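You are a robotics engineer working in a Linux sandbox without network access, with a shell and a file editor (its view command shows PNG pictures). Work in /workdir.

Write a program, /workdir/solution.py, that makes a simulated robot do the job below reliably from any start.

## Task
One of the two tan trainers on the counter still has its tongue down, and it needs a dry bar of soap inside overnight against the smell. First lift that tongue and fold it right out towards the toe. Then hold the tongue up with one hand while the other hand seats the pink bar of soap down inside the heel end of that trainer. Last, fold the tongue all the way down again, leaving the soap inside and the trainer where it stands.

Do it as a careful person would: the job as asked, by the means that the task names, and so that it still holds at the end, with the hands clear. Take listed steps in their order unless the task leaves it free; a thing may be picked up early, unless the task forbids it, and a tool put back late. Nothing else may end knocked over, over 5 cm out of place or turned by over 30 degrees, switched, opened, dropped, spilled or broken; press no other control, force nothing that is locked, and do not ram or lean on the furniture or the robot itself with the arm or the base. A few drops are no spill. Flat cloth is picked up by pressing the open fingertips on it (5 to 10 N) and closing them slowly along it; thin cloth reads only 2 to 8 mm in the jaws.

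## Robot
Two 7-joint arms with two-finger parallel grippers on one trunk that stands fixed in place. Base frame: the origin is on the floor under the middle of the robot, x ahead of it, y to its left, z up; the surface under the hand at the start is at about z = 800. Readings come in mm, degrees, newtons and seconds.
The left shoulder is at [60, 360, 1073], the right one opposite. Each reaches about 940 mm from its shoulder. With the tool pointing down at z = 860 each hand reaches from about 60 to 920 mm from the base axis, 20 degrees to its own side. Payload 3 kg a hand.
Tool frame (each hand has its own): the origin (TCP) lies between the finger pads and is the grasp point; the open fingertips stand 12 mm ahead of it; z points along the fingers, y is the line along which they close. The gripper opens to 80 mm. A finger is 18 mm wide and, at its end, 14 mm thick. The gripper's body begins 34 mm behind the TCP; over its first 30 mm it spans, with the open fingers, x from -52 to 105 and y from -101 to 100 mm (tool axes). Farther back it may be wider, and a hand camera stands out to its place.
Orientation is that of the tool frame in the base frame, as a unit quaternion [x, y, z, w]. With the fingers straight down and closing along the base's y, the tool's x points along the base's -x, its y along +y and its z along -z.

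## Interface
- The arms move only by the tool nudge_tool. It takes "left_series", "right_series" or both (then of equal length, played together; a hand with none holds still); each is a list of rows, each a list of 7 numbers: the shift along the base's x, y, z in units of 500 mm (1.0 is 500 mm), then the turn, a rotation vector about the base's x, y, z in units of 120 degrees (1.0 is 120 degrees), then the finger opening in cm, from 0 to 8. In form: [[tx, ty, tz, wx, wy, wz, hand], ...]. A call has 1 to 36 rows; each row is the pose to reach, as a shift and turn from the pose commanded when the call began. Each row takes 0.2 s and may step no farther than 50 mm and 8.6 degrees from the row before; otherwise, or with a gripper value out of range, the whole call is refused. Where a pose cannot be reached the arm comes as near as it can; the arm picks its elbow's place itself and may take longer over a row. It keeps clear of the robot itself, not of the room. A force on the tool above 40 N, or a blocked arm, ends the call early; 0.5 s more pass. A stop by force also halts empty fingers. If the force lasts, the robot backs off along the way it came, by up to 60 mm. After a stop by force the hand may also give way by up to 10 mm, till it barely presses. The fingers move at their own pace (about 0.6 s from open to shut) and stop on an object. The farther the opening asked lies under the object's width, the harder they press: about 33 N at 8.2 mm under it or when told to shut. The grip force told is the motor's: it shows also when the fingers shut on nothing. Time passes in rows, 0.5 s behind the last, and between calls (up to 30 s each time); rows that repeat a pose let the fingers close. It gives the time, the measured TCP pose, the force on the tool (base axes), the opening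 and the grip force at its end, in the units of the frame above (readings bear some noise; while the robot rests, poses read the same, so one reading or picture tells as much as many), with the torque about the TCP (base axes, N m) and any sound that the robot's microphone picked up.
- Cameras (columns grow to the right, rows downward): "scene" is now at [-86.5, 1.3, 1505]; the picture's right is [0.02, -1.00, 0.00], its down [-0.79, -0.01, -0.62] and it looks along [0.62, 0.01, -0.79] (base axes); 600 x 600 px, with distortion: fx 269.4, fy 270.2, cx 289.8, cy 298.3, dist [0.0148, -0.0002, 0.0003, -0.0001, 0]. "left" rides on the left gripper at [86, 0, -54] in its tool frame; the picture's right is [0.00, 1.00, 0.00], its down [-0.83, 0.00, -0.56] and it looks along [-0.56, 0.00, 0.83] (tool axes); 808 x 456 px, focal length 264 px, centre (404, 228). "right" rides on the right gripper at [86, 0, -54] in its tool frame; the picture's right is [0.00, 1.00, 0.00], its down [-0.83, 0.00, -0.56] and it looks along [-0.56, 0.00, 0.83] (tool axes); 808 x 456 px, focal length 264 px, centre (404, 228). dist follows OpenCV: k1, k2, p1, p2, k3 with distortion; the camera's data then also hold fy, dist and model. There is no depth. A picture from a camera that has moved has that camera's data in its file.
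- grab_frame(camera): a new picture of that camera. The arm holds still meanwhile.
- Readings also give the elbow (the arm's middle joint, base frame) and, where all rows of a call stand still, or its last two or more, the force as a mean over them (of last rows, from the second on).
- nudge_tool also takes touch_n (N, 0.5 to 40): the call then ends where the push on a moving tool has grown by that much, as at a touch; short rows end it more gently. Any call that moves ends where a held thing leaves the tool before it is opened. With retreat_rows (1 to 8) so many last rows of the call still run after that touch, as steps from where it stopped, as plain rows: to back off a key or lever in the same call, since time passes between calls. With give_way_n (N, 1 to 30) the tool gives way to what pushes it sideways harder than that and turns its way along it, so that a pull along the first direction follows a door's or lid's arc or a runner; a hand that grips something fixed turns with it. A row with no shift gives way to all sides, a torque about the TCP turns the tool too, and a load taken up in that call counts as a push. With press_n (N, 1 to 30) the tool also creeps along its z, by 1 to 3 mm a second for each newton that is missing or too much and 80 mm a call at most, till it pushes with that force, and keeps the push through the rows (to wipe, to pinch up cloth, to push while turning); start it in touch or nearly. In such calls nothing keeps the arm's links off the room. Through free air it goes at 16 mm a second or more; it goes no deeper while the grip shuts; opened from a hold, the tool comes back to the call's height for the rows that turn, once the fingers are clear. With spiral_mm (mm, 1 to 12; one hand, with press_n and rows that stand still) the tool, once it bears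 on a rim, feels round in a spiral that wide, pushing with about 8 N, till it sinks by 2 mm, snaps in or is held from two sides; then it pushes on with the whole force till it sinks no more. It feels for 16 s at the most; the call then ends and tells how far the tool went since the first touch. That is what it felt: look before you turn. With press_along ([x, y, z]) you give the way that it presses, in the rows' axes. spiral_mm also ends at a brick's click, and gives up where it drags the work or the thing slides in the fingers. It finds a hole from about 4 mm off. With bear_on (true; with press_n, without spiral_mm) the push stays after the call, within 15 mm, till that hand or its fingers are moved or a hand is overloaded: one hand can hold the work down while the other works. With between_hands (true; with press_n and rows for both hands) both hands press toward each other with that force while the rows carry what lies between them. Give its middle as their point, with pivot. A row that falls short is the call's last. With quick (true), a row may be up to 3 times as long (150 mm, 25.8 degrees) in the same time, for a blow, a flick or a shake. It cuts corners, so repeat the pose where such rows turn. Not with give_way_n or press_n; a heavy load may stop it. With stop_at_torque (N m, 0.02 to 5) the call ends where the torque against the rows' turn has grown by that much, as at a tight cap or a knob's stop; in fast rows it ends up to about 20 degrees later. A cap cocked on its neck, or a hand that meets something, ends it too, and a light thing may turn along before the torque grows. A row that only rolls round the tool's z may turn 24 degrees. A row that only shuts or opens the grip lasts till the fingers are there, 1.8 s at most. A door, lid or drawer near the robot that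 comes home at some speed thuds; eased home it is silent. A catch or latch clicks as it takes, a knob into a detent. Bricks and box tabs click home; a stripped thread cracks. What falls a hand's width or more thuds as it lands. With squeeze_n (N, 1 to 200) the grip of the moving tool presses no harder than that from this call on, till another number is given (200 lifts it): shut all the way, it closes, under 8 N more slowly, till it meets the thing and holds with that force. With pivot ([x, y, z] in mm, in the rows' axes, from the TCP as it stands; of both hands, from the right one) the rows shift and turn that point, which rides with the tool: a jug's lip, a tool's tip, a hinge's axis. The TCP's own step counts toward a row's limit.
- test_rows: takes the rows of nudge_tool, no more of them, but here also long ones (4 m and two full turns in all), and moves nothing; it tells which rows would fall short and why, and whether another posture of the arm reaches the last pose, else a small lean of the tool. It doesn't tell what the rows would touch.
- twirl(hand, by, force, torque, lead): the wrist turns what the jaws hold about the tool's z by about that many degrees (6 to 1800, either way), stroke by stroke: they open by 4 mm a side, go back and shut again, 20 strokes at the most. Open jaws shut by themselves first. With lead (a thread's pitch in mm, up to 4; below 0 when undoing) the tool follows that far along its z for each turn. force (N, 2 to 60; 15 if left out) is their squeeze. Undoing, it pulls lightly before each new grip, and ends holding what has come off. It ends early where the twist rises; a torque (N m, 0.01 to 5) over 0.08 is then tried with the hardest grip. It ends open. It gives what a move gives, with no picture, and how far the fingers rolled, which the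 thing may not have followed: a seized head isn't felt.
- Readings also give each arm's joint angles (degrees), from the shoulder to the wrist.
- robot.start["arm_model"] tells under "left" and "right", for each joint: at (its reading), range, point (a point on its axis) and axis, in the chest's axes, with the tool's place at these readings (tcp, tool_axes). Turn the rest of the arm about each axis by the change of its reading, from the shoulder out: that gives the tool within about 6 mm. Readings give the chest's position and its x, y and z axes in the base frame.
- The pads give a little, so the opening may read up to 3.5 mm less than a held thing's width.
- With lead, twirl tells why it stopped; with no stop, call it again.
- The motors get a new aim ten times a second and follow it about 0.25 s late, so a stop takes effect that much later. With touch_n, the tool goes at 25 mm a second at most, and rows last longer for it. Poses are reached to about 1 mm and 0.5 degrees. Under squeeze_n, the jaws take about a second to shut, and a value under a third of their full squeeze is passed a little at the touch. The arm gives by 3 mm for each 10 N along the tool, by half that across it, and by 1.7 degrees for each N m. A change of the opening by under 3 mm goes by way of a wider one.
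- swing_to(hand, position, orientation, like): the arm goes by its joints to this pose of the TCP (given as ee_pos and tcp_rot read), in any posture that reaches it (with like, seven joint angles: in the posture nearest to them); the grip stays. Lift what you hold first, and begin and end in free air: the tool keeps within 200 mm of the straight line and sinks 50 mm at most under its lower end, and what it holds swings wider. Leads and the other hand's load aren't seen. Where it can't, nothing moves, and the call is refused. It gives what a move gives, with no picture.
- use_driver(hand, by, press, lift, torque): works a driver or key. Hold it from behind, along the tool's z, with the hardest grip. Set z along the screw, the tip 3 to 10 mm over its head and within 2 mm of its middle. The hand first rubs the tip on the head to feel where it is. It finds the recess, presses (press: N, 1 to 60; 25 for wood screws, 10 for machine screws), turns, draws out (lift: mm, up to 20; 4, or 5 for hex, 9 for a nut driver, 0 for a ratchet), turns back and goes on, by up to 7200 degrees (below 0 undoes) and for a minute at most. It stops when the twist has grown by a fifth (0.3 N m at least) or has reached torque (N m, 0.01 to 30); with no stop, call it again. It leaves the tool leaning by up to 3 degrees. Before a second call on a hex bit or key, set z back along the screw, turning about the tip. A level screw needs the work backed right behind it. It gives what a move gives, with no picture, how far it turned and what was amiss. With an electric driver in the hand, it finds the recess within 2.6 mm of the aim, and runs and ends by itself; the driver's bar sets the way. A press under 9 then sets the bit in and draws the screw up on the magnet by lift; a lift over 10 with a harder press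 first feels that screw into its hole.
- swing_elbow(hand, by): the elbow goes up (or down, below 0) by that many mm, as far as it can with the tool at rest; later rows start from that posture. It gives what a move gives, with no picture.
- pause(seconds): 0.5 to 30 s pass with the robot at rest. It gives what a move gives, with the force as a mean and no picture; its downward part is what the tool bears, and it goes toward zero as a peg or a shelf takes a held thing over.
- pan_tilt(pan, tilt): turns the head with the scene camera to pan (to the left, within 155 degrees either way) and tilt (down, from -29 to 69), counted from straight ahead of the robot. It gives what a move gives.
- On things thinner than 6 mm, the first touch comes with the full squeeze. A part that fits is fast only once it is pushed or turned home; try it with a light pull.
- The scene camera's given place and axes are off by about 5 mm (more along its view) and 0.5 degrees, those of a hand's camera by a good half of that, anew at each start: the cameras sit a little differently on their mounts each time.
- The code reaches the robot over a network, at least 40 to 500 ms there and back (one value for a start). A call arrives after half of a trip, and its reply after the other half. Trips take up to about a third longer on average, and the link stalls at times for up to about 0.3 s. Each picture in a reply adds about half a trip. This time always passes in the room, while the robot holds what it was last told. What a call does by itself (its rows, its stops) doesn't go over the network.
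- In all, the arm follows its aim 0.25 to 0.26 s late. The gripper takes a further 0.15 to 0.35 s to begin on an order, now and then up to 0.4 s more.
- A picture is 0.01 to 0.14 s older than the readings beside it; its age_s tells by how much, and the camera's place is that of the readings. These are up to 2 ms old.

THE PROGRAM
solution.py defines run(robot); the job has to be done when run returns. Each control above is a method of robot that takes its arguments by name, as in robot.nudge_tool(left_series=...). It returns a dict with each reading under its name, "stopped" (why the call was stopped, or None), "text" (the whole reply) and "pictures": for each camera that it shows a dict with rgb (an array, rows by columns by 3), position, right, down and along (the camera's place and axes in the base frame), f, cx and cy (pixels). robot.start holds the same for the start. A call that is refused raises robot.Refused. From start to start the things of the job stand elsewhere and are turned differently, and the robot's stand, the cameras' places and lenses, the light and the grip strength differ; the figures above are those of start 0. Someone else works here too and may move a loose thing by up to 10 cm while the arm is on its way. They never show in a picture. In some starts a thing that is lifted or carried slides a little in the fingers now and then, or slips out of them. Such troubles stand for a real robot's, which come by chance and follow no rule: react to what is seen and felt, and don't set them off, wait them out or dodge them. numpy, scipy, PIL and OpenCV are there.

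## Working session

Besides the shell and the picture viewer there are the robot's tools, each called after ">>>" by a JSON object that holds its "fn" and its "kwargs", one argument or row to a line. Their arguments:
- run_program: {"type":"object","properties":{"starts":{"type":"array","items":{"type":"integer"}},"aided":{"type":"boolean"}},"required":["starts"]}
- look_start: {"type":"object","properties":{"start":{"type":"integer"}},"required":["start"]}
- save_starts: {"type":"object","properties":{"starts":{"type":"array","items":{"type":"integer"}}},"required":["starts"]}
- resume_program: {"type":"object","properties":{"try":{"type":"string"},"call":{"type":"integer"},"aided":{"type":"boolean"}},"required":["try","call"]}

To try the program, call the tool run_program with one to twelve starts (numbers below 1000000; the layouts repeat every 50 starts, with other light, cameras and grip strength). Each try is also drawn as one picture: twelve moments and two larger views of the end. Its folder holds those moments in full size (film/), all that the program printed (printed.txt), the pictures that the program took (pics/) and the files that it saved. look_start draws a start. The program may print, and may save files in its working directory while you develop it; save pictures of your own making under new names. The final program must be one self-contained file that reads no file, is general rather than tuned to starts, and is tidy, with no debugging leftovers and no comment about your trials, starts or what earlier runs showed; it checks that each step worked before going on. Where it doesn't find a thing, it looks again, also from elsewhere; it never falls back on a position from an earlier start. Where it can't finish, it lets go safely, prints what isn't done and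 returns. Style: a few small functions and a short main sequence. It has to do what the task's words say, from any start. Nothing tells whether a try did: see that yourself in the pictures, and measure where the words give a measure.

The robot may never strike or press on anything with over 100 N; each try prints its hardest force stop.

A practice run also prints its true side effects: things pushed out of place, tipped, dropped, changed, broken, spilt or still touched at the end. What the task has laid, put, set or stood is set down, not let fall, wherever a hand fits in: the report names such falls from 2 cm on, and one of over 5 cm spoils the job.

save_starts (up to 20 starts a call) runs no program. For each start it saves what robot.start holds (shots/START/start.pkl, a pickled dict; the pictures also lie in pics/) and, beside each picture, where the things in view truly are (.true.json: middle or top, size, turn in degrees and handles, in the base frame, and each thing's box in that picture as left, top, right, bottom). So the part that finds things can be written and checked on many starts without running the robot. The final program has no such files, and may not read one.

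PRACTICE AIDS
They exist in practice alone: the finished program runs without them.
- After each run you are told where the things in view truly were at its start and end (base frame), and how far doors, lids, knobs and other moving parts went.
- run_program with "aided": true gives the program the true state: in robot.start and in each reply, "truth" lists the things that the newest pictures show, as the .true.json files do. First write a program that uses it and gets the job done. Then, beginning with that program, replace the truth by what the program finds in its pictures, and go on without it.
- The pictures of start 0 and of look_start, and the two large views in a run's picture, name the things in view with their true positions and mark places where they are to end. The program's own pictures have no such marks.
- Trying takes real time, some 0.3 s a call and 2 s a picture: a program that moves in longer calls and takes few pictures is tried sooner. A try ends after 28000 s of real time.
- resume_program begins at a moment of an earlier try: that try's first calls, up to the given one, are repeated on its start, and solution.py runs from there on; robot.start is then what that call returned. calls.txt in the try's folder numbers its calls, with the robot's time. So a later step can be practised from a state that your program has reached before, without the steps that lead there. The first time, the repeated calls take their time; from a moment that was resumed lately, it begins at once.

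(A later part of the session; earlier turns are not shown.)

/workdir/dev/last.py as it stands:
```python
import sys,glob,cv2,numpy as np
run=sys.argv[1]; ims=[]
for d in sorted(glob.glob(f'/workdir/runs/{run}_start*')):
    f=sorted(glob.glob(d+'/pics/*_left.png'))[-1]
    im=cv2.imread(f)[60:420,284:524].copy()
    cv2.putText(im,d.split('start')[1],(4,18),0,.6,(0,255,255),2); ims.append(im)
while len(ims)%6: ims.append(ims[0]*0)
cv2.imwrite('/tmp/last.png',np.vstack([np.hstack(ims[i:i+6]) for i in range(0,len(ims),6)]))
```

>>> {"fn": "run_program", "kwargs": {
  "starts": [820,846,823,835,842,849,800,828,826,831,804,814],
  "aided": false
}}

```text
start 820: the program ran to its end; ended at 292 s after 155 calls; force stops 0; side effects: none; picture: runs/069_start820/film.png
truly, at the start (base frame, mm): right shoe tongue middle [702.0, 64.0, 904.0], turned to -0.0 degrees (shut 0.0, open 160.0); bar of soap middle [489.0, -174.0, 815.0], turned 7.0 degrees; inside of the right trainer top [695.0, 61.0, 836.0], turned 8.0 degrees; left tan trainer middle [711.0, 192.0, 861.0], turned 10.0 degrees; toothbrush middle [738.0, 338.0, 863.0], turned 51.0 degrees; clear plastic box middle [747.0, 336.0, 830.0], turned -78.0 degrees; left shoe tongue middle [836.0, 214.0, 892.0], turned to 159.7 degrees (shut 0.0, open 160.0); right tan trainer middle [694.0, 63.0, 861.0], turned 8.0 degrees; clear lid middle [746.0, 341.0, 802.0], turned -78.0 degrees; bottle cap middle [954.0, 126.0, 1028.0], turned -140.0 degrees; shoelace middle [633.0, -191.0, 802.0]; tile cleaner bottle trigger middle [897.0, -306.0, 1025.0], turned to -0.0 degrees (shut 0.0, open 20.0)
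truly, at the end (base frame, mm): right shoe tongue middle [701.0, 63.0, 904.0], turned to -0.0 degrees (shut 0.0, open 160.0); bar of soap middle [621.0, 51.0, 851.0], turned -4.0 degrees; inside of the right trainer top [694.0, 60.0, 836.0], turned 7.0 degrees; dryer door middle [646.0, -606.0, 1022.0], turned to 0.0 degrees (shut 0.0, open 115.0)
truly, parts that move: right shoe tongue turns from 0 (shut) to 160 (open) degrees: -0 at the start, -0 to 159.1 on the way, -0 at the end; left shoe tongue turns from 0 (shut) to 160 (open) degrees: 159.7 at the start, 159.7 to 159.7 on the way, 159.7 at the end; tile cleaner bottle trigger turns from 0 (shut) to 20 (open) degrees: -0 at the start, -0 to -0 on the way, -0 at the end; dryer door turns from 0 (shut) to 115 (open) degrees: 0 at the start, 0 to 0 on the way, 0 at the end; dial turns from 0 (shut) to 355 (open) degrees: 0 at the start, 0 to 0 on the way, 0 at the end
Done: the soap lies in the heel and the tongue is down.

start 846: the program ran to its end; ended at 290 s after 177 calls; force stops 0; side effects: none; picture: runs/069_start846/film.png
truly, at the start (base frame, mm): right shoe tongue middle [702.0, 64.0, 904.0], turned to -0.0 degrees (shut 0.0, open 160.0); bar of soap middle [513.0, -94.0, 815.0], turned 18.0 degrees; inside of the right trainer top [695.0, 61.0, 836.0], turned 8.0 degrees; tile cleaner bottle trigger middle [897.0, -306.0, 1025.0], turned to -0.0 degrees (shut 0.0, open 20.0); toothbrush middle [738.0, 338.0, 863.0], turned 51.0 degrees; left tan trainer middle [711.0, 192.0, 861.0], turned 10.0 degrees; shoelace middle [633.0, -191.0, 802.0]; dial middle [770.0, -350.0, 848.0], turned to 0.0 degrees (shut 0.0, open 355.0); clear plastic box middle [747.0,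 336.0, 830.0], turned -78.0 degrees; sponge middle [800.0, -265.0, 816.0]; clear lid middle [746.0, 341.0, 802.0], turned -78.0 degrees; shoelace middle [632.0, -336.0, 802.0]; right tan trainer middle [694.0, 63.0, 861.0], turned 8.0 degrees
truly, at the end (base frame, mm): right shoe tongue middle [704.0, 64.0, 904.0], turned to -0.0 degrees (shut 0.0, open 160.0); bar of soap middle [618.0, 47.0, 851.0], turned 1.0 degrees; inside of the right trainer top [697.0, 60.0, 836.0], turned 9.0 degrees; dryer door middle [646.0, -606.0, 1022.0], turned to 0.0 degrees (shut 0.0, open 115.0)
truly, parts that move: right shoe tongue turns from 0 (shut) to 160 (open) degrees: -0 at the start, -0 to 159.5 on the way, -0 at the end; tile cleaner bottle trigger turns from 0 (shut) to 20 (open) degrees: -0 at the start, -0 to -0 on the way, -0 at the end; dial turns from 0 (shut) to 355 (open) degrees: 0 at the start, 0 to 0 on the way, 0 at the end; dryer door turns from 0 (shut) to 115 (open) degrees: 0 at the start, 0 to 0 on the way, 0 at the end; left shoe tongue turns from 0 (shut) to 160 (open) degrees: 159.7 at the start, 159.7 to 159.7 on the way, 159.7 at the end
Done: the soap lies in the heel and the tongue is down.

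start 823: the program ran to its end; ended at 395 s after 225 calls; force stops 0; side effects: bar of soap was let fall 3 cm into its place; picture: runs/069_start823/film.png
truly, at the start (base frame, mm): right shoe tongue middle [652.0, 64.0, 904.0], turned to -0.0 degrees (shut 0.0, open 160.0); bar of soap middle [472.0, -214.0, 815.0], turned 122.0 degrees; inside of the right trainer top [645.0, 61.0, 836.0], turned 8.0 degrees; tile cleaner bottle trigger middle [847.0, -306.0, 1025.0], turned to -0.0 degrees (shut 0.0, open 20.0); left tan trainer middle [661.0, 192.0, 861.0], turned 10.0 degrees; toothbrush middle [688.0, 338.0, 863.0], turned 51.0 degrees; dial middle [720.0, -350.0, 848.0], turned to 0.0 degrees (shut 0.0, open 355.0); tile cleaner bottle middle [860.0, -340.0, 935.0], turned -70.0 degrees; sponge middle [750.0, -265.0, 816.0]; right tan trainer middle [644.0, 63.0, 861.0], turned 8.0 degrees; shoelace middle [583.0, -191.0, 802.0]; clear plastic box middle [697.0, 336.0, 830.0], turned -78.0 degrees; kitchen timer middle [720.0, -350.0, 817.0], turned -100.0 degrees; left shoe tongue middle [786.0, 214.0, 892.0], turned to 159.7 degrees (shut 0.0, open 160.0); shoelace middle [582.0, -336.0, 802.0]; clear lid middle [696.0, 341.0, 802.0], turned -78.0 degrees
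truly, at the end (base frame, mm): right shoe tongue middle [646.0, 63.0, 904.0], turned to -0.0 degrees (shut 0.0, open 160.0); bar of soap middle [563.0, 46.0, 851.0], turned -166.0 degrees; inside of the right trainer top [640.0, 59.0, 836.0], turned 9.0 degrees; dryer door middle [596.0, -606.0, 1022.0], turned to 0.0 degrees (shut 0.0, open 115.0); toothbrush middle [688.0, 338.0, 863.0], turned 51.0 degrees; shoelace middle [582.0, -336.0, 802.0]
truly, parts that move: right shoe tongue turns from 0 (shut) to 160 (open) degrees: -0 at the start, -0 to 159.8 on the way, -0 at the end; tile cleaner bottle trigger turns from 0 (shut) to 20 (open) degrees: -0 at the start, -0 to -0 on the way, -0 at the end; dial turns from 0 (shut) to 355 (open) degrees: 0 at the start, 0 to 0 on the way, 0 at the end; left shoe tongue turns from 0 (shut) to 160 (open) degrees: 159.7 at the start, 159.7 to 159.7 on the way, 159.7 at the end; dryer door turns from 0 (shut) to 115 (open) degrees: 0 at the start, 0 to 0 on the way, 0 at the end
Looking at the soap again: stopped in row 8 (right hand): the held thing left the tool; the commanded pose is now the measured one.
Done: the soap lies in the heel and the tongue is down.

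start 835: the program ran to its end; ended at 360 s after 178 calls; force stops 0; side effects: none; picture: runs/069_start835/film.png
truly, at the start (base frame, mm): right shoe tongue middle [602.0, 114.0, 904.0], turned to -0.0 degrees (shut 0.0, open 160.0); bar of soap middle [558.0, -26.0, 815.0], turned 14.0 degrees; inside of the right trainer top [595.0, 111.0, 836.0], turned 8.0 degrees; toothbrush middle [638.0, 388.0, 863.0], turned 51.0 degrees; tile cleaner bottle trigger middle [797.0, -256.0, 1025.0], turned to -0.0 degrees (shut 0.0, open 20.0); left shoe tongue middle [736.0, 264.0, 892.0], turned to 159.7 degrees (shut 0.0, open 160.0); left tan trainer middle [611.0, 242.0, 861.0], turned 10.0 degrees; bottle cap middle [854.0, 176.0, 1028.0], turned -140.0 degrees; clear plastic box middle [647.0, 386.0, 830.0], turned -78.0 degrees; shoelace middle [533.0, -141.0, 802.0]; dial middle [670.0, -300.0, 848.0], turned to 0.0 degrees (shut 0.0, open 355.0); clear lid middle [646.0, 391.0, 802.0], turned -78.0 degrees; shoelace middle [532.0, -286.0, 802.0]; bottle cap middle [942.0, 217.0, 1118.0], turned -125.0 degrees; sponge middle [700.0, -215.0, 816.0]; kitchen timer middle [670.0, -300.0, 817.0], turned -100.0 degrees
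truly, at the end (base frame, mm): right shoe tongue middle [598.0, 114.0, 904.0], turned to -0.0 degrees (shut 0.0, open 160.0); bar of soap middle [524.0, 104.0, 850.0], turned -3.0 degrees; inside of the right trainer top [592.0, 111.0, 836.0], turned 7.0 degrees; dryer door middle [546.0, -556.0, 1022.0], turned to 0.0 degrees (shut 0.0, open 115.0); toothbrush middle [638.0, 388.0, 863.0], turned 51.0 degrees; clear plastic box middle [647.0, 386.0, 830.0], turned -78.0 degrees; left tan trainer middle [611.0, 242.0, 861.0], turned 10.0 degrees; shoelace middle [532.0, -286.0, 802.0]; clear lid middle [646.0, 391.0, 802.0], turned -78.0 degrees; dryer heat knob middle [546.0, -625.0, 836.0], turned to 0.0 degrees (shut 0.0, open 90.0)
truly, parts that move: right shoe tongue turns from 0 (shut) to 160 (open) degrees: -0 at the start, -0 to 160 on the way, -0 at the end; tile cleaner bottle trigger turns from 0 (shut) to 20 (open) degrees: -0 at the start, -0 to -0 on the way, -0 at the end; left shoe tongue turns from 0 (shut) to 160 (open) degrees: 159.7 at the start, 159.7 to 159.7 on the way, 159.7 at the end; dial turns from 0 (shut) to 355 (open) degrees: 0 at the start, 0 to 0 on the way, 0 at the end; dryer door turns from 0 (shut) to 115 (open) degrees: 0 at the start, 0 to 0 on the way, 0 at the end; dryer heat knob turns from 0 (shut) to 90 (open) degrees: 0 at the start, 0 to 0 on the way, 0 at the end
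Done: the soap lies in the heel and the tongue is down.

start 842: the program ran to its end; ended at 301 s after 175 calls; force stops 0; side effects: none; picture: runs/069_start842/film.png
truly, at the start (base frame, mm): right shoe tongue middle [652.0, 15.0, 904.0], turned to -0.0 degrees (shut 0.0, open 160.0); bar of soap middle [468.0, -209.0, 815.0], turned 129.0 degrees; inside of the right trainer top [645.0, 11.0, 836.0], turned 8.0 degrees; tile cleaner bottle trigger middle [847.0, -356.0, 1025.0], turned to -0.0 degrees (shut 0.0, open 20.0); left tan trainer middle [661.0, 142.0, 861.0], turned 10.0 degrees; toothbrush middle [688.0, 288.0, 863.0], turned 51.0 degrees; dial middle [720.0, -400.0, 848.0], turned to 0.0 degrees (shut 0.0, open 355.0); shoelace middle [582.0, -385.0, 802.0]; shoelace middle [583.0, -241.0, 802.0]; left shoe tongue middle [786.0, 164.0, 892.0], turned to 159.7 degrees (shut 0.0, open 160.0); dryer door middle [596.0, -656.0, 1022.0], turned to 0.0 degrees (shut 0.0, open 115.0); clear plastic box middle [697.0, 287.0, 830.0], turned -78.0 degrees; right tan trainer middle [644.0, 13.0, 861.0], turned 8.0 degrees; kitchen timer middle [720.0, -400.0, 817.0], turned -100.0 degrees; sponge middle [750.0, -315.0, 816.0]; clear lid middle [696.0, 291.0, 802.0], turned -78.0 degrees
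truly, at the end (base frame, mm): right shoe tongue middle [653.0, 16.0, 904.0], turned to -0.0 degrees (shut 0.0, open 160.0); bar of soap middle [565.0, -2.0, 851.0], turned -179.0 degrees; inside of the right trainer top [646.0, 12.0, 836.0], turned 8.0 degrees; dryer door middle [596.0, -656.0, 1022.0], turned to 0.0 degrees (shut 0.0, open 115.0); shoelace middle [582.0, -385.0, 802.0]; dark grey rag middle [539.0, 665.0, 807.0]; toothbrush middle [688.0, 288.0, 863.0], turned 51.0 degrees
truly, parts that move: right shoe tongue turns from 0 (shut) to 160 (open) degrees: -0 at the start, -0 to 159.4 on the way, -0 at the end; tile cleaner bottle trigger turns from 0 (shut) to 20 (open) degrees: -0 at the start, -0 to -0 on the way, -0 at the end; dial turns from 0 (shut) to 355 (open) degrees: 0 at the start, 0 to 0 on the way, 0 at the end; left shoe tongue turns from 0 (shut) to 160 (open) degrees: 159.7 at the start, 159.7 to 159.7 on the way, 159.7 at the end; dryer door turns from 0 (shut) to 115 (open) degrees: 0 at the start, 0 to 0 on the way, 0 at the end
Done: the soap lies in the heel and the tongue is down.

start 849: the program ran to its end; ended at 466 s after 259 calls; force stops 0; side effects: none; picture: runs/069_start849/film.png
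truly, at the start (base frame, mm): right shoe tongue middle [541.0, 24.0, 904.0], turned to -0.0 degrees (shut 0.0, open 160.0); bar of soap middle [399.0, -162.0, 815.0], turned 88.0 degrees; inside of the right trainer top [534.0, 21.0, 836.0], turned 4.0 degrees; tile cleaner bottle trigger middle [847.0, -306.0, 1025.0], turned to -0.0 degrees (shut 0.0, open 20.0); dryer door middle [596.0, -606.0, 1022.0], turned to 0.0 degrees (shut 0.0, open 115.0); left tan trainer middle [661.0, 192.0, 861.0], turned 10.0 degrees; dial middle [720.0, -350.0, 848.0], turned to 0.0 degrees (shut 0.0, open 355.0); left shoe tongue middle [786.0, 214.0, 892.0], turned to 159.7 degrees (shut 0.0, open 160.0); bottle cap middle [904.0, 126.0, 1028.0], turned -140.0 degrees; toothbrush middle [688.0, 338.0, 863.0], turned 51.0 degrees; tile cleaner bottle middle [860.0, -340.0, 935.0], turned -70.0 degrees; right tan trainer middle [533.0, 23.0, 861.0], turned 4.0 degrees; kitchen timer middle [720.0, -350.0, 817.0], turned -100.0 degrees; lint screen middle [890.0, -615.0, 1182.0], turned -90.0 degrees; shoelace middle [582.0, -336.0, 802.0]; sponge middle [750.0, -265.0, 816.0]
truly, at the end (base frame, mm): right shoe tongue middle [539.0, 27.0, 904.0], turned to -0.0 degrees (shut 0.0, open 160.0); bar of soap middle [460.0, 24.0, 850.0], turned 9.0 degrees; inside of the right trainer top [532.0, 24.0, 836.0], turned 4.0 degrees; dryer door middle [596.0, -606.0, 1022.0], turned to 0.0 degrees (shut 0.0, open 115.0); toothbrush middle [688.0, 338.0, 863.0], turned 51.0 degrees; shoelace middle [582.0, -336.0, 802.0]
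truly, parts that move: right shoe tongue turns from 0 (shut) to 160 (open) degrees: -0 at the start, -0 to 158.8 on the way, -0 at the end; tile cleaner bottle trigger turns from 0 (shut) to 20 (open) degrees: -0 at the start, -0 to -0 on the way, -0 at the end; dryer door turns from 0 (shut) to 115 (open) degrees: 0 at the start, 0 to 0 on the way, 0 at the end; dial turns from 0 (shut) to 355 (open) degrees: 0 at the start, 0 to 0 on the way, 0 at the end; left shoe tongue turns from 0 (shut) to 160 (open) degrees: 159.7 at the start, 159.7 to 159.7 on the way, 159.7 at the end
Looking at the soap again: stopped in row 7 (right hand): the held thing left the tool; the commanded pose is now the measured one.
Done: the soap lies in the heel and the tongue is down.

start 800: the program ran to its end; ended at 256 s after 155 calls; force stops 0; side effects: none; picture: runs/069_start800/film.png
truly, at the start (base frame, mm): right shoe tongue middle [652.0, 64.0, 904.0], turned to -0.0 degrees (shut 0.0, open 160.0); bar of soap middle [370.0, -86.0, 815.0], turned -7.0 degrees; inside of the right trainer top [645.0, 61.0, 836.0], turned 8.0 degrees; tile cleaner bottle trigger middle [847.0, -306.0, 1025.0], turned to -0.0 degrees (shut 0.0, open 20.0); shoelace middle [583.0, -191.0, 802.0]; shoelace middle [582.0, -336.0, 802.0]; dial middle [720.0, -350.0, 848.0], turned to 0.0 degrees (shut 0.0, open 355.0); toothbrush middle [688.0, 338.0, 863.0], turned 51.0 degrees; left shoe tongue middle [786.0, 214.0, 892.0], turned to 159.7 degrees (shut 0.0, open 160.0); left tan trainer middle [661.0, 192.0, 861.0], turned 10.0 degrees; sponge middle [750.0, -265.0, 816.0]; kitchen timer middle [720.0, -350.0, 817.0], turned -100.0 degrees; bottle cap middle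 [904.0, 126.0, 1028.0], turned -140.0 degrees; clear plastic box middle [697.0, 336.0, 830.0], turned -78.0 degrees; tile cleaner bottle middle [860.0, -340.0, 935.0], turned -70.0 degrees; right tan trainer middle [644.0, 63.0, 861.0], turned 8.0 degrees
truly, at the end (base frame, mm): right shoe tongue middle [649.0, 61.0, 904.0], turned to -0.0 degrees (shut 0.0, open 160.0); bar of soap middle [564.0, 46.0, 851.0], turned 1.0 degrees; inside of the right trainer top [642.0, 58.0, 836.0], turned 8.0 degrees; dryer door middle [596.0, -606.0, 1022.0], turned to 0.0 degrees (shut 0.0, open 115.0); toothbrush middle [688.0, 338.0, 863.0], turned 51.0 degrees; shoelace middle [582.0, -336.0, 802.0]
truly, parts that move: right shoe tongue turns from 0 (shut) to 160 (open) degrees: -0 at the start, -0 to 159.7 on the way, -0 at the end; tile cleaner bottle trigger turns from 0 (shut) to 20 (open) degrees: -0 at the start, -0 to -0 on the way, -0 at the end; dial turns from 0 (shut) to 355 (open) degrees: 0 at the start, 0 to 0 on the way, 0 at the end; left shoe tongue turns from 0 (shut) to 160 (open) degrees: 159.7 at the start, 159.7 to 159.7 on the way, 159.7 at the end; dryer door turns from 0 (shut) to 115 (open) degrees: 0 at the start, 0 to 0 on the way, 0 at the end
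Done: the soap lies in the heel and the tongue is down.

start 828: the program ran to its end; ended at 299 s after 164 calls; force stops 0; side effects: none; picture: runs/069_start828/film.png
truly, at the start (base frame, mm): right shoe tongue middle [652.0, 114.0, 904.0], turned to -0.0 degrees (shut 0.0, open 160.0); bar of soap middle [374.0, -14.0, 815.0], turned 20.0 degrees; inside of the right trainer top [645.0, 111.0, 836.0], turned 8.0 degrees; tile cleaner bottle trigger middle [847.0, -256.0, 1025.0], turned to -0.0 degrees (shut 0.0, open 20.0); dial middle [720.0, -300.0, 848.0], turned to 0.0 degrees (shut 0.0, open 355.0); toothbrush middle [688.0, 388.0, 863.0], turned 51.0 degrees; shoelace middle [583.0, -141.0, 802.0]; shoelace middle [582.0, -286.0, 802.0]; sponge middle [750.0, -215.0, 816.0]; kitchen timer middle [720.0, -300.0, 817.0], turned -100.0 degrees; tile cleaner bottle middle [860.0, -290.0, 935.0], turned -70.0 degrees; left tan trainer middle [661.0, 242.0, 861.0], turned 10.0 degrees; dryer door middle [596.0, -556.0, 1022.0], turned to 0.0 degrees (shut 0.0, open 115.0); clear plastic box middle [697.0, 386.0, 830.0], turned -78.0 degrees; left shoe tongue middle [786.0, 264.0, 892.0], turned to 159.7 degrees (shut 0.0, open 160.0); clear lid middle [696.0, 391.0, 802.0], turned -78.0 degrees
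truly, at the end (base frame, mm): right shoe tongue middle [654.0, 117.0, 904.0], turned to -0.0 degrees (shut 0.0, open 160.0); bar of soap middle [572.0, 104.0, 851.0], turned 1.0 degrees; inside of the right trainer top [648.0, 114.0, 836.0], turned 8.0 degrees; dryer door middle [596.0, -556.0, 1022.0], turned to 0.0 degrees (shut 0.0, open 115.0); toothbrush middle [688.0, 388.0, 863.0], turned 51.0 degrees; left tan trainer middle [661.0, 242.0, 861.0], turned 10.0 degrees
truly, parts that move: right shoe tongue turns from 0 (shut) to 160 (open) degrees: -0 at the start, -0 to 159.3 on the way, -0 at the end; tile cleaner bottle trigger turns from 0 (shut) to 20 (open) degrees: -0 at the start, -0 to -0 on the way, -0 at the end; dial turns from 0 (shut) to 355 (open) degrees: 0 at the start, 0 to 0 on the way, 0 at the end; dryer door turns from 0 (shut) to 115 (open) degrees: 0 at the start, 0 to 0 on the way, 0 at the end; left shoe tongue turns from 0 (shut) to 160 (open) degrees: 159.7 at the start, 159.7 to 159.7 on the way, 159.7 at the end
Done: the soap lies in the heel and the tongue is down.

start 826: the program ran to its end; ended at 323 s after 157 calls; force stops 0; side effects: none; picture: runs/069_start826/film.png
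truly, at the start (base frame, mm): right shoe tongue middle [702.0, 65.0, 904.0], turned to -0.0 degrees (shut 0.0, open 160.0); bar of soap middle [467.0, -74.0, 815.0], turned 88.0 degrees; inside of the right trainer top [695.0, 61.0, 836.0], turned 8.0 degrees; shoelace middle [633.0, -191.0, 802.0]; shoelace middle [632.0, -335.0, 802.0]; tile cleaner bottle trigger middle [897.0, -306.0, 1025.0], turned to -0.0 degrees (shut 0.0, open 20.0); left tan trainer middle [711.0, 192.0, 861.0], turned 10.0 degrees; dial middle [770.0, -350.0, 848.0], turned to 0.0 degrees (shut 0.0, open 355.0); toothbrush middle [738.0, 338.0, 863.0], turned 51.0 degrees; dryer door middle [646.0, -606.0, 1022.0], turned to 0.0 degrees (shut 0.0, open 115.0); right tan trainer middle [694.0, 63.0, 861.0], turned 8.0 degrees; kitchen timer middle [770.0, -350.0, 817.0], turned -100.0 degrees; sponge middle [800.0, -265.0, 816.0]; left shoe tongue middle [836.0, 214.0, 892.0], turned to 159.7 degrees (shut 0.0, open 160.0); clear plastic box middle [747.0, 337.0, 830.0], turned -78.0 degrees
truly, at the end (base frame, mm): right shoe tongue middle [702.0, 67.0, 904.0], turned to -0.0 degrees (shut 0.0, open 160.0); bar of soap middle [618.0, 49.0, 851.0], turned 180.0 degrees; inside of the right trainer top [695.0, 63.0, 836.0], turned 9.0 degrees; dryer door middle [646.0, -606.0, 1022.0], turned to 0.0 degrees (shut 0.0, open 115.0)
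truly, parts that move: right shoe tongue turns from 0 (shut) to 160 (open) degrees: -0 at the start, -0 to 159.6 on the way, -0 at the end; tile cleaner bottle trigger turns from 0 (shut) to 20 (open) degrees: -0 at the start, -0 to -0 on the way, -0 at the end; dial turns from 0 (shut) to 355 (open) degrees: 0 at the start, 0 to 0 on the way, 0 at the end; dryer door turns from 0 (shut) to 115 (open) degrees: 0 at the start, 0 to 0 on the way, 0 at the end; left shoe tongue turns from 0 (shut) to 160 (open) degrees: 159.7 at the start, 159.7 to 159.7 on the way, 159.7 at the end
Done: the soap lies in the heel and the tongue is down.

start 831: the program ran to its end; ended at 256 s after 153 calls; force stops 0; side effects: none; picture: runs/069_start831/film.png
truly, at the start (base frame, mm): right shoe tongue middle [702.0, 15.0, 904.0], turned to -0.0 degrees (shut 0.0, open 160.0); bar of soap middle [458.0, -180.0, 815.0], turned -100.0 degrees; inside of the right trainer top [695.0, 11.0, 836.0], turned 8.0 degrees; toothbrush middle [738.0, 288.0, 863.0], turned 51.0 degrees; left shoe tongue middle [836.0, 164.0, 892.0], turned to 159.7 degrees (shut 0.0, open 160.0); left tan trainer middle [711.0, 142.0, 861.0], turned 10.0 degrees; clear plastic box middle [747.0, 287.0, 830.0], turned -78.0 degrees; bottle cap middle [954.0, 76.0, 1028.0], turned -140.0 degrees; clear lid middle [746.0, 291.0, 802.0], turned -78.0 degrees; right tan trainer middle [694.0, 13.0, 861.0], turned 8.0 degrees; shoelace middle [633.0, -241.0, 802.0]; bottle cap middle [1042.0, 117.0, 1118.0], turned -125.0 degrees; shoelace middle [632.0, -385.0, 802.0]; tile cleaner bottle trigger middle [897.0, -356.0, 1025.0], turned to -0.0 degrees (shut 0.0, open 20.0); dryer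 door middle [646.0, -656.0, 1022.0], turned to 0.0 degrees (shut 0.0, open 115.0); shoe soap bottle middle [954.0, 76.0, 916.0], turned -140.0 degrees
truly, at the end (base frame, mm): right shoe tongue middle [700.0, 15.0, 904.0], turned to -0.0 degrees (shut 0.0, open 160.0); bar of soap middle [614.0, -2.0, 851.0], turned -179.0 degrees; inside of the right trainer top [693.0, 11.0, 836.0], turned 8.0 degrees; dryer door middle [646.0, -656.0, 1022.0], turned to 0.0 degrees (shut 0.0, open 115.0)
truly, parts that move: right shoe tongue turns from 0 (shut) to 160 (open) degrees: -0 at the start, -0 to 159.2 on the way, -0 at the end; left shoe tongue turns from 0 (shut) to 160 (open) degrees: 159.7 at the start, 159.7 to 159.7 on the way, 159.7 at the end; tile cleaner bottle trigger turns from 0 (shut) to 20 (open) degrees: -0 at the start, -0 to -0 on the way, -0 at the end; dryer door turns from 0 (shut) to 115 (open) degrees: 0 at the start, 0 to 0 on the way, 0 at the end; dial turns from 0 (shut) to 355 (open) degrees: 0 at the start, 0 to 0 on the way, 0 at the end
Done: the soap lies in the heel and the tongue is down.

start 804: the program ran to its end; ended at 355 s after 185 calls; force stops 0; side effects: none; picture: runs/069_start804/film.png
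truly, at the start (base frame, mm): right shoe tongue middle [602.0, 114.0, 904.0], turned to -0.0 degrees (shut 0.0, open 160.0); bar of soap middle [334.0, -31.0, 815.0], turned -32.0 degrees; inside of the right trainer top [595.0, 111.0, 836.0], turned 8.0 degrees; tile cleaner bottle trigger middle [797.0, -256.0, 1025.0], turned to -0.0 degrees (shut 0.0, open 20.0); shoelace middle [533.0, -141.0, 802.0]; toothbrush middle [638.0, 388.0, 863.0], turned 51.0 degrees; shoelace middle [532.0, -286.0, 802.0]; left shoe tongue middle [736.0, 264.0, 892.0], turned to 159.7 degrees (shut 0.0, open 160.0); dial middle [670.0, -300.0, 848.0], turned to 0.0 degrees (shut 0.0, open 355.0); left tan trainer middle [611.0, 242.0, 861.0], turned 10.0 degrees; sponge middle [700.0, -215.0, 816.0]; clear plastic box middle [647.0, 386.0, 830.0], turned -78.0 degrees; spray switch middle [749.0, 687.0, 1125.0], turned to -0.0 degrees (shut 0.0, open 22.0); right tan trainer middle [594.0, 113.0, 861.0], turned 8.0 degrees; kitchen timer middle [670.0, -300.0, 817.0], turned -100.0 degrees; bottle cap middle [854.0, 176.0, 1028.0], turned -140.0 degrees
truly, at the end (base frame, mm): right shoe tongue middle [600.0, 113.0, 904.0], turned to -0.0 degrees (shut 0.0, open 160.0); bar of soap middle [524.0, 99.0, 850.0], turned -1.0 degrees; inside of the right trainer top [594.0, 110.0, 836.0], turned 9.0 degrees; dryer door middle [546.0, -556.0, 1022.0], turned to 0.0 degrees (shut 0.0, open 115.0); toothbrush middle [638.0, 388.0, 863.0], turned 51.0 degrees; clear plastic box middle [647.0, 386.0, 830.0], turned -78.0 degrees; left tan trainer middle [611.0, 242.0, 861.0], turned 10.0 degrees; shoelace middle [532.0, -286.0, 802.0]; clear lid middle [646.0, 391.0, 802.0], turned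 -78.0 degrees; dryer heat knob middle [546.0, -625.0, 836.0], turned to 0.0 degrees (shut 0.0, open 90.0)
truly, parts that move: right shoe tongue turns from 0 (shut) to 160 (open) degrees: -0 at the start, -0 to 159.7 on the way, -0 at the end; tile cleaner bottle trigger turns from 0 (shut) to 20 (open) degrees: -0 at the start, -0 to -0 on the way, -0 at the end; left shoe tongue turns from 0 (shut) to 160 (open) degrees: 159.7 at the start, 159.7 to 159.7 on the way, 159.7 at the end; dial turns from 0 (shut) to 355 (open) degrees: 0 at the start, 0 to 0 on the way, 0 at the end; spray switch turns from 0 (shut) to 22 (open) degrees: -0 at the start, -0 to -0 on the way, -0 at the end; dryer door turns from 0 (shut) to 115 (open) degrees: 0 at the start, 0 to 0 on the way, 0 at the end; dryer heat knob turns from 0 (shut) to 90 (open) degrees: 0 at the start, 0 to 0 on the way, 0 at the end
Looking at the soap again: stopped in row 18 (left hand): the held thing left the tool; the commanded pose is now the measured one.
Done: the soap lies in the heel and the tongue is down.

start 814: the program ran to its end; ended at 417 s after 203 calls; force stops 0; side effects: none; picture: runs/069_start814/film.png
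truly, at the start (base frame, mm): right shoe tongue middle [702.0, 65.0, 904.0], turned to -0.0 degrees (shut 0.0, open 160.0); bar of soap middle [444.0, -172.0, 815.0], turned 135.0 degrees; inside of the right trainer top [695.0, 61.0, 836.0], turned 8.0 degrees; shoelace middle [633.0, -191.0, 802.0]; left tan trainer middle [711.0, 192.0, 861.0], turned 10.0 degrees; toothbrush middle [738.0, 338.0, 863.0], turned 51.0 degrees; left shoe tongue middle [836.0, 214.0, 892.0], turned to 159.7 degrees (shut 0.0, open 160.0); shoelace middle [632.0, -335.0, 802.0]; right tan trainer middle [694.0, 63.0, 861.0], turned 8.0 degrees; clear plastic box middle [747.0, 337.0, 830.0], turned -78.0 degrees; tile cleaner bottle trigger middle [897.0, -306.0, 1025.0], turned to -0.0 degrees (shut 0.0, open 20.0); bottle cap middle [954.0, 126.0, 1028.0], turned -140.0 degrees; dial middle [770.0, -350.0, 848.0], turned to 0.0 degrees (shut 0.0, open 355.0); clear lid middle [746.0, 341.0, 802.0], turned -78.0 degrees; sponge middle [800.0, -265.0, 816.0]; kitchen timer middle [770.0, -350.0, 817.0], turned -100.0 degrees
truly, at the end (base frame, mm): right shoe tongue middle [703.0, 62.0, 904.0], turned to -0.0 degrees (shut 0.0, open 160.0); bar of soap middle [617.0, 44.0, 851.0], turned -180.0 degrees; inside of the right trainer top [697.0, 59.0, 836.0], turned 9.0 degrees; dryer door middle [646.0, -606.0, 1022.0], turned to 0.0 degrees (shut 0.0, open 115.0)
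truly, parts that move: right shoe tongue turns from 0 (shut) to 160 (open) degrees: -0 at the start, -0 to 158.9 on the way, -0 at the end; left shoe tongue turns from 0 (shut) to 160 (open) degrees: 159.7 at the start, 159.7 to 159.7 on the way, 159.7 at the end; tile cleaner bottle trigger turns from 0 (shut) to 20 (open) degrees: -0 at the start, -0 to -0 on the way, -0 at the end; dial turns from 0 (shut) to 355 (open) degrees: 0 at the start, 0 to 0 on the way, 0 at the end; dryer door turns from 0 (shut) to 115 (open) degrees: 0 at the start, 0 to 0 on the way, 0 at the end
Looking at the soap again: stopped in row 10 (left hand): the held thing left the tool; the commanded pose is now the measured one.
Done: the soap lies in the heel and the tongue is down.
```

```bash
cd /workdir && python dev/last.py 069; ls runs/069_start823 | head; grep -n -i "left the tool\|stopped" runs/069_start823/calls.txt | head -20; echo; for s in 849 804 814; do echo == $s; grep -n -i "left the tool" runs/069_start$s/calls.txt | head; done
```

```text
calls.txt
film
film.png
pics
printed.txt
solution.py

== 849
== 804
== 814
```

View /tmp/last.png

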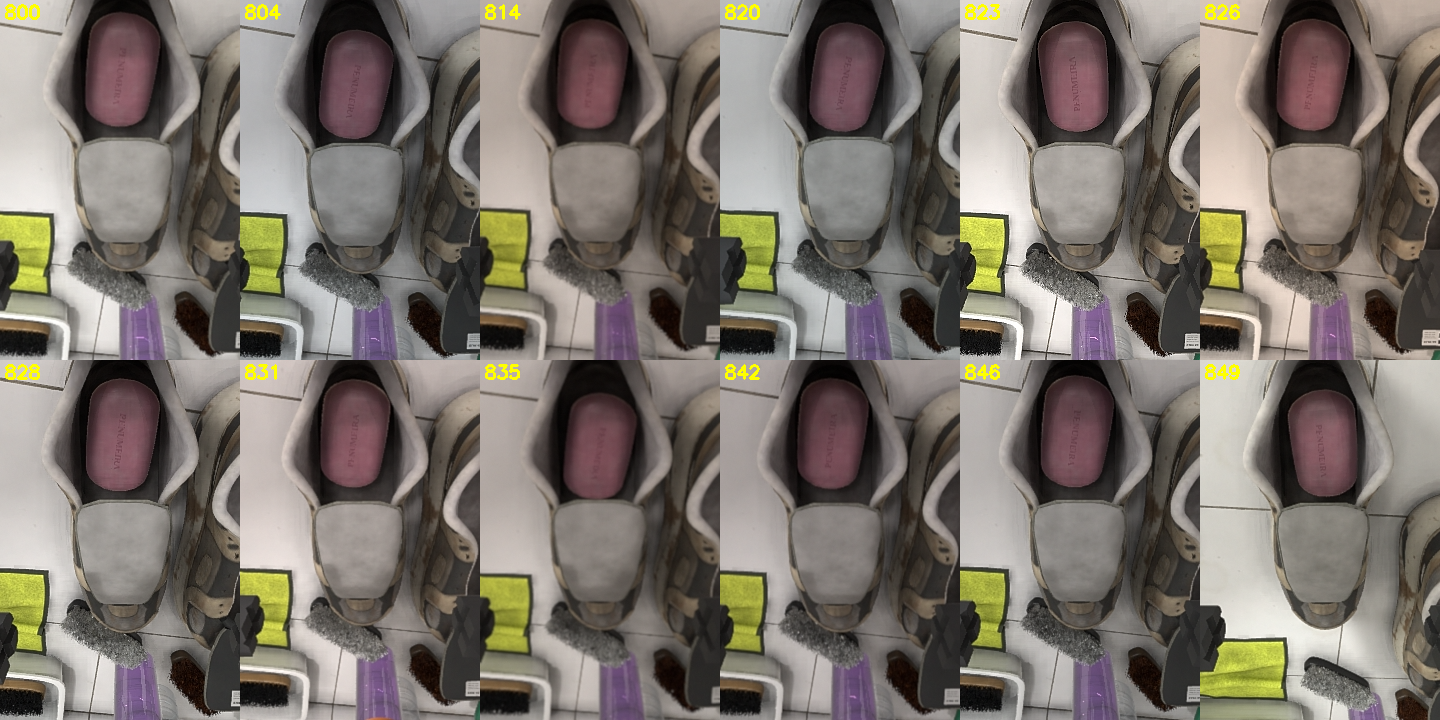

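View /workdir/runs/069_start823/film.png

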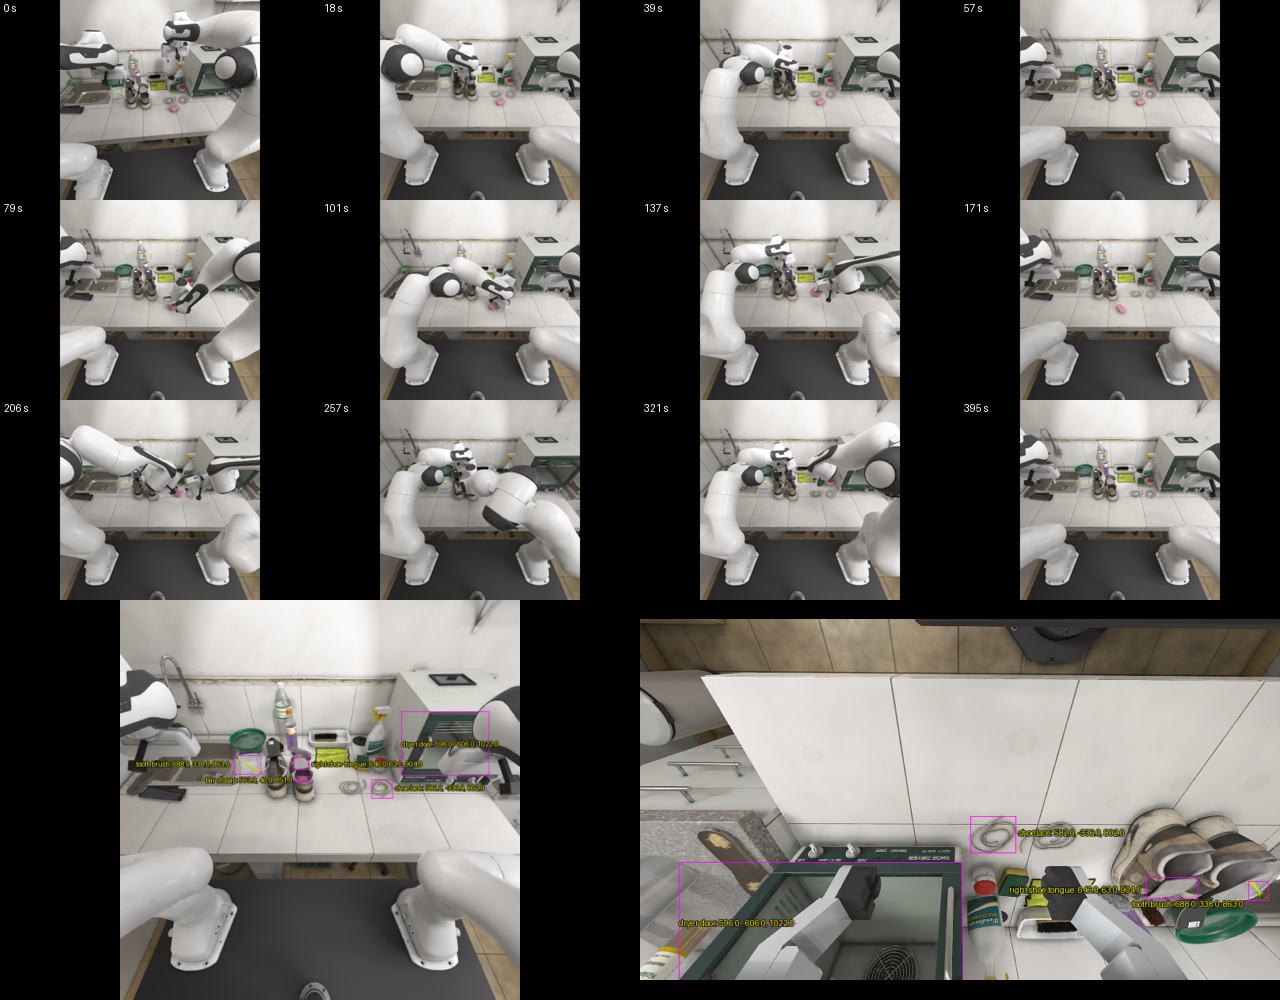

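```bash
cd /workdir; sed -n 140,200p runs/069_start823/calls.txt | cut -c1-220; ls runs/069_start823/pics
```

```text
140 242.6 s grab_frame
141 245.2 s nudge_tool
142 246.4 s pause
143 249.1 s nudge_tool
144 250.2 s pause
145 256.6 s nudge_tool
146 257.8 s pause
147 259.0 s nudge_tool
148 260.2 s pause
149 265.9 s nudge_tool
150 267.6 s pause
151 269.1 s nudge_tool
152 270.1 s nudge_tool
153 271.3 s pause
154 273.8 s nudge_tool
155 274.9 s pause
156 276.1 s nudge_tool
157 277.3 s pause
158 278.5 s nudge_tool
159 279.7 s pause
160 281.9 s nudge_tool
161 283.1 s pause
162 289.2 s nudge_tool
163 290.2 s nudge_tool
164 291.4 s nudge_tool
165 292.5 s pause
166 297.0 s nudge_tool
167 298.2 s pause
168 299.4 s nudge_tool
169 300.5 s pause
170 303.8 s nudge_tool
171 304.8 s nudge_tool
172 306.3 s nudge_tool
173 307.5 s pause
174 311.9 s nudge_tool
175 313.1 s pause
176 314.3 s nudge_tool
177 315.4 s pause
178 316.6 s pause
179 321.3 s nudge_tool
180 322.6 s nudge_tool
181 324.2 s pause
182 325.3 s nudge_tool
183 326.6 s nudge_tool
184 327.5 s swing_elbow
185 331.4 s nudge_tool
186 332.4 s swing_elbow
187 333.4 s nudge_tool
188 334.4 s swing_elbow
189 337.5 s nudge_tool
190 339.1 s swing_elbow
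191 342.4 s nudge_tool
192 342.6 s grab_frame
193 343.9 s grab_frame
194 345.0 s nudge_tool
195 345.1 s grab_frame
196 348.4 s nudge_tool
197 349.6 s pause
198 354.4 s nudge_tool
199 356.5 s nudge_tool
200 358.2 s pause
000_left.json
000_left.png
000_right.json
000_right.png
000_scene.json
000_scene.png
010_scene.json
010_scene.png
012_left.json
012_left.png
035_left.json
035_left.png
037_left.json
037_left.png
038_left.json
038_left.png
046_scene.json
046_scene.png
048_scene.json
048_scene.png
050_right.json
050_right.png
068_scene.json
068_scene.png
072_left.json
072_left.png
083_left.json
083_left.png
084_right.json
084_right.png
097_left.json
097_left.png
125_left.json
125_left.png
126_left.json
126_left.png
133_scene.json
133_scene.png
136_left.json
136_left.png
146_left.json
146_left.png
147_right.json
147_right.png
160_left.json
160_left.png
170_right.json
170_right.png
228_left.json
228_left.png
229_left.json
229_left.png
231_left.json
231_left.png
248_left.json
248_left.png
258_left.json
258_left.png
259_left.json
259_left.png
```

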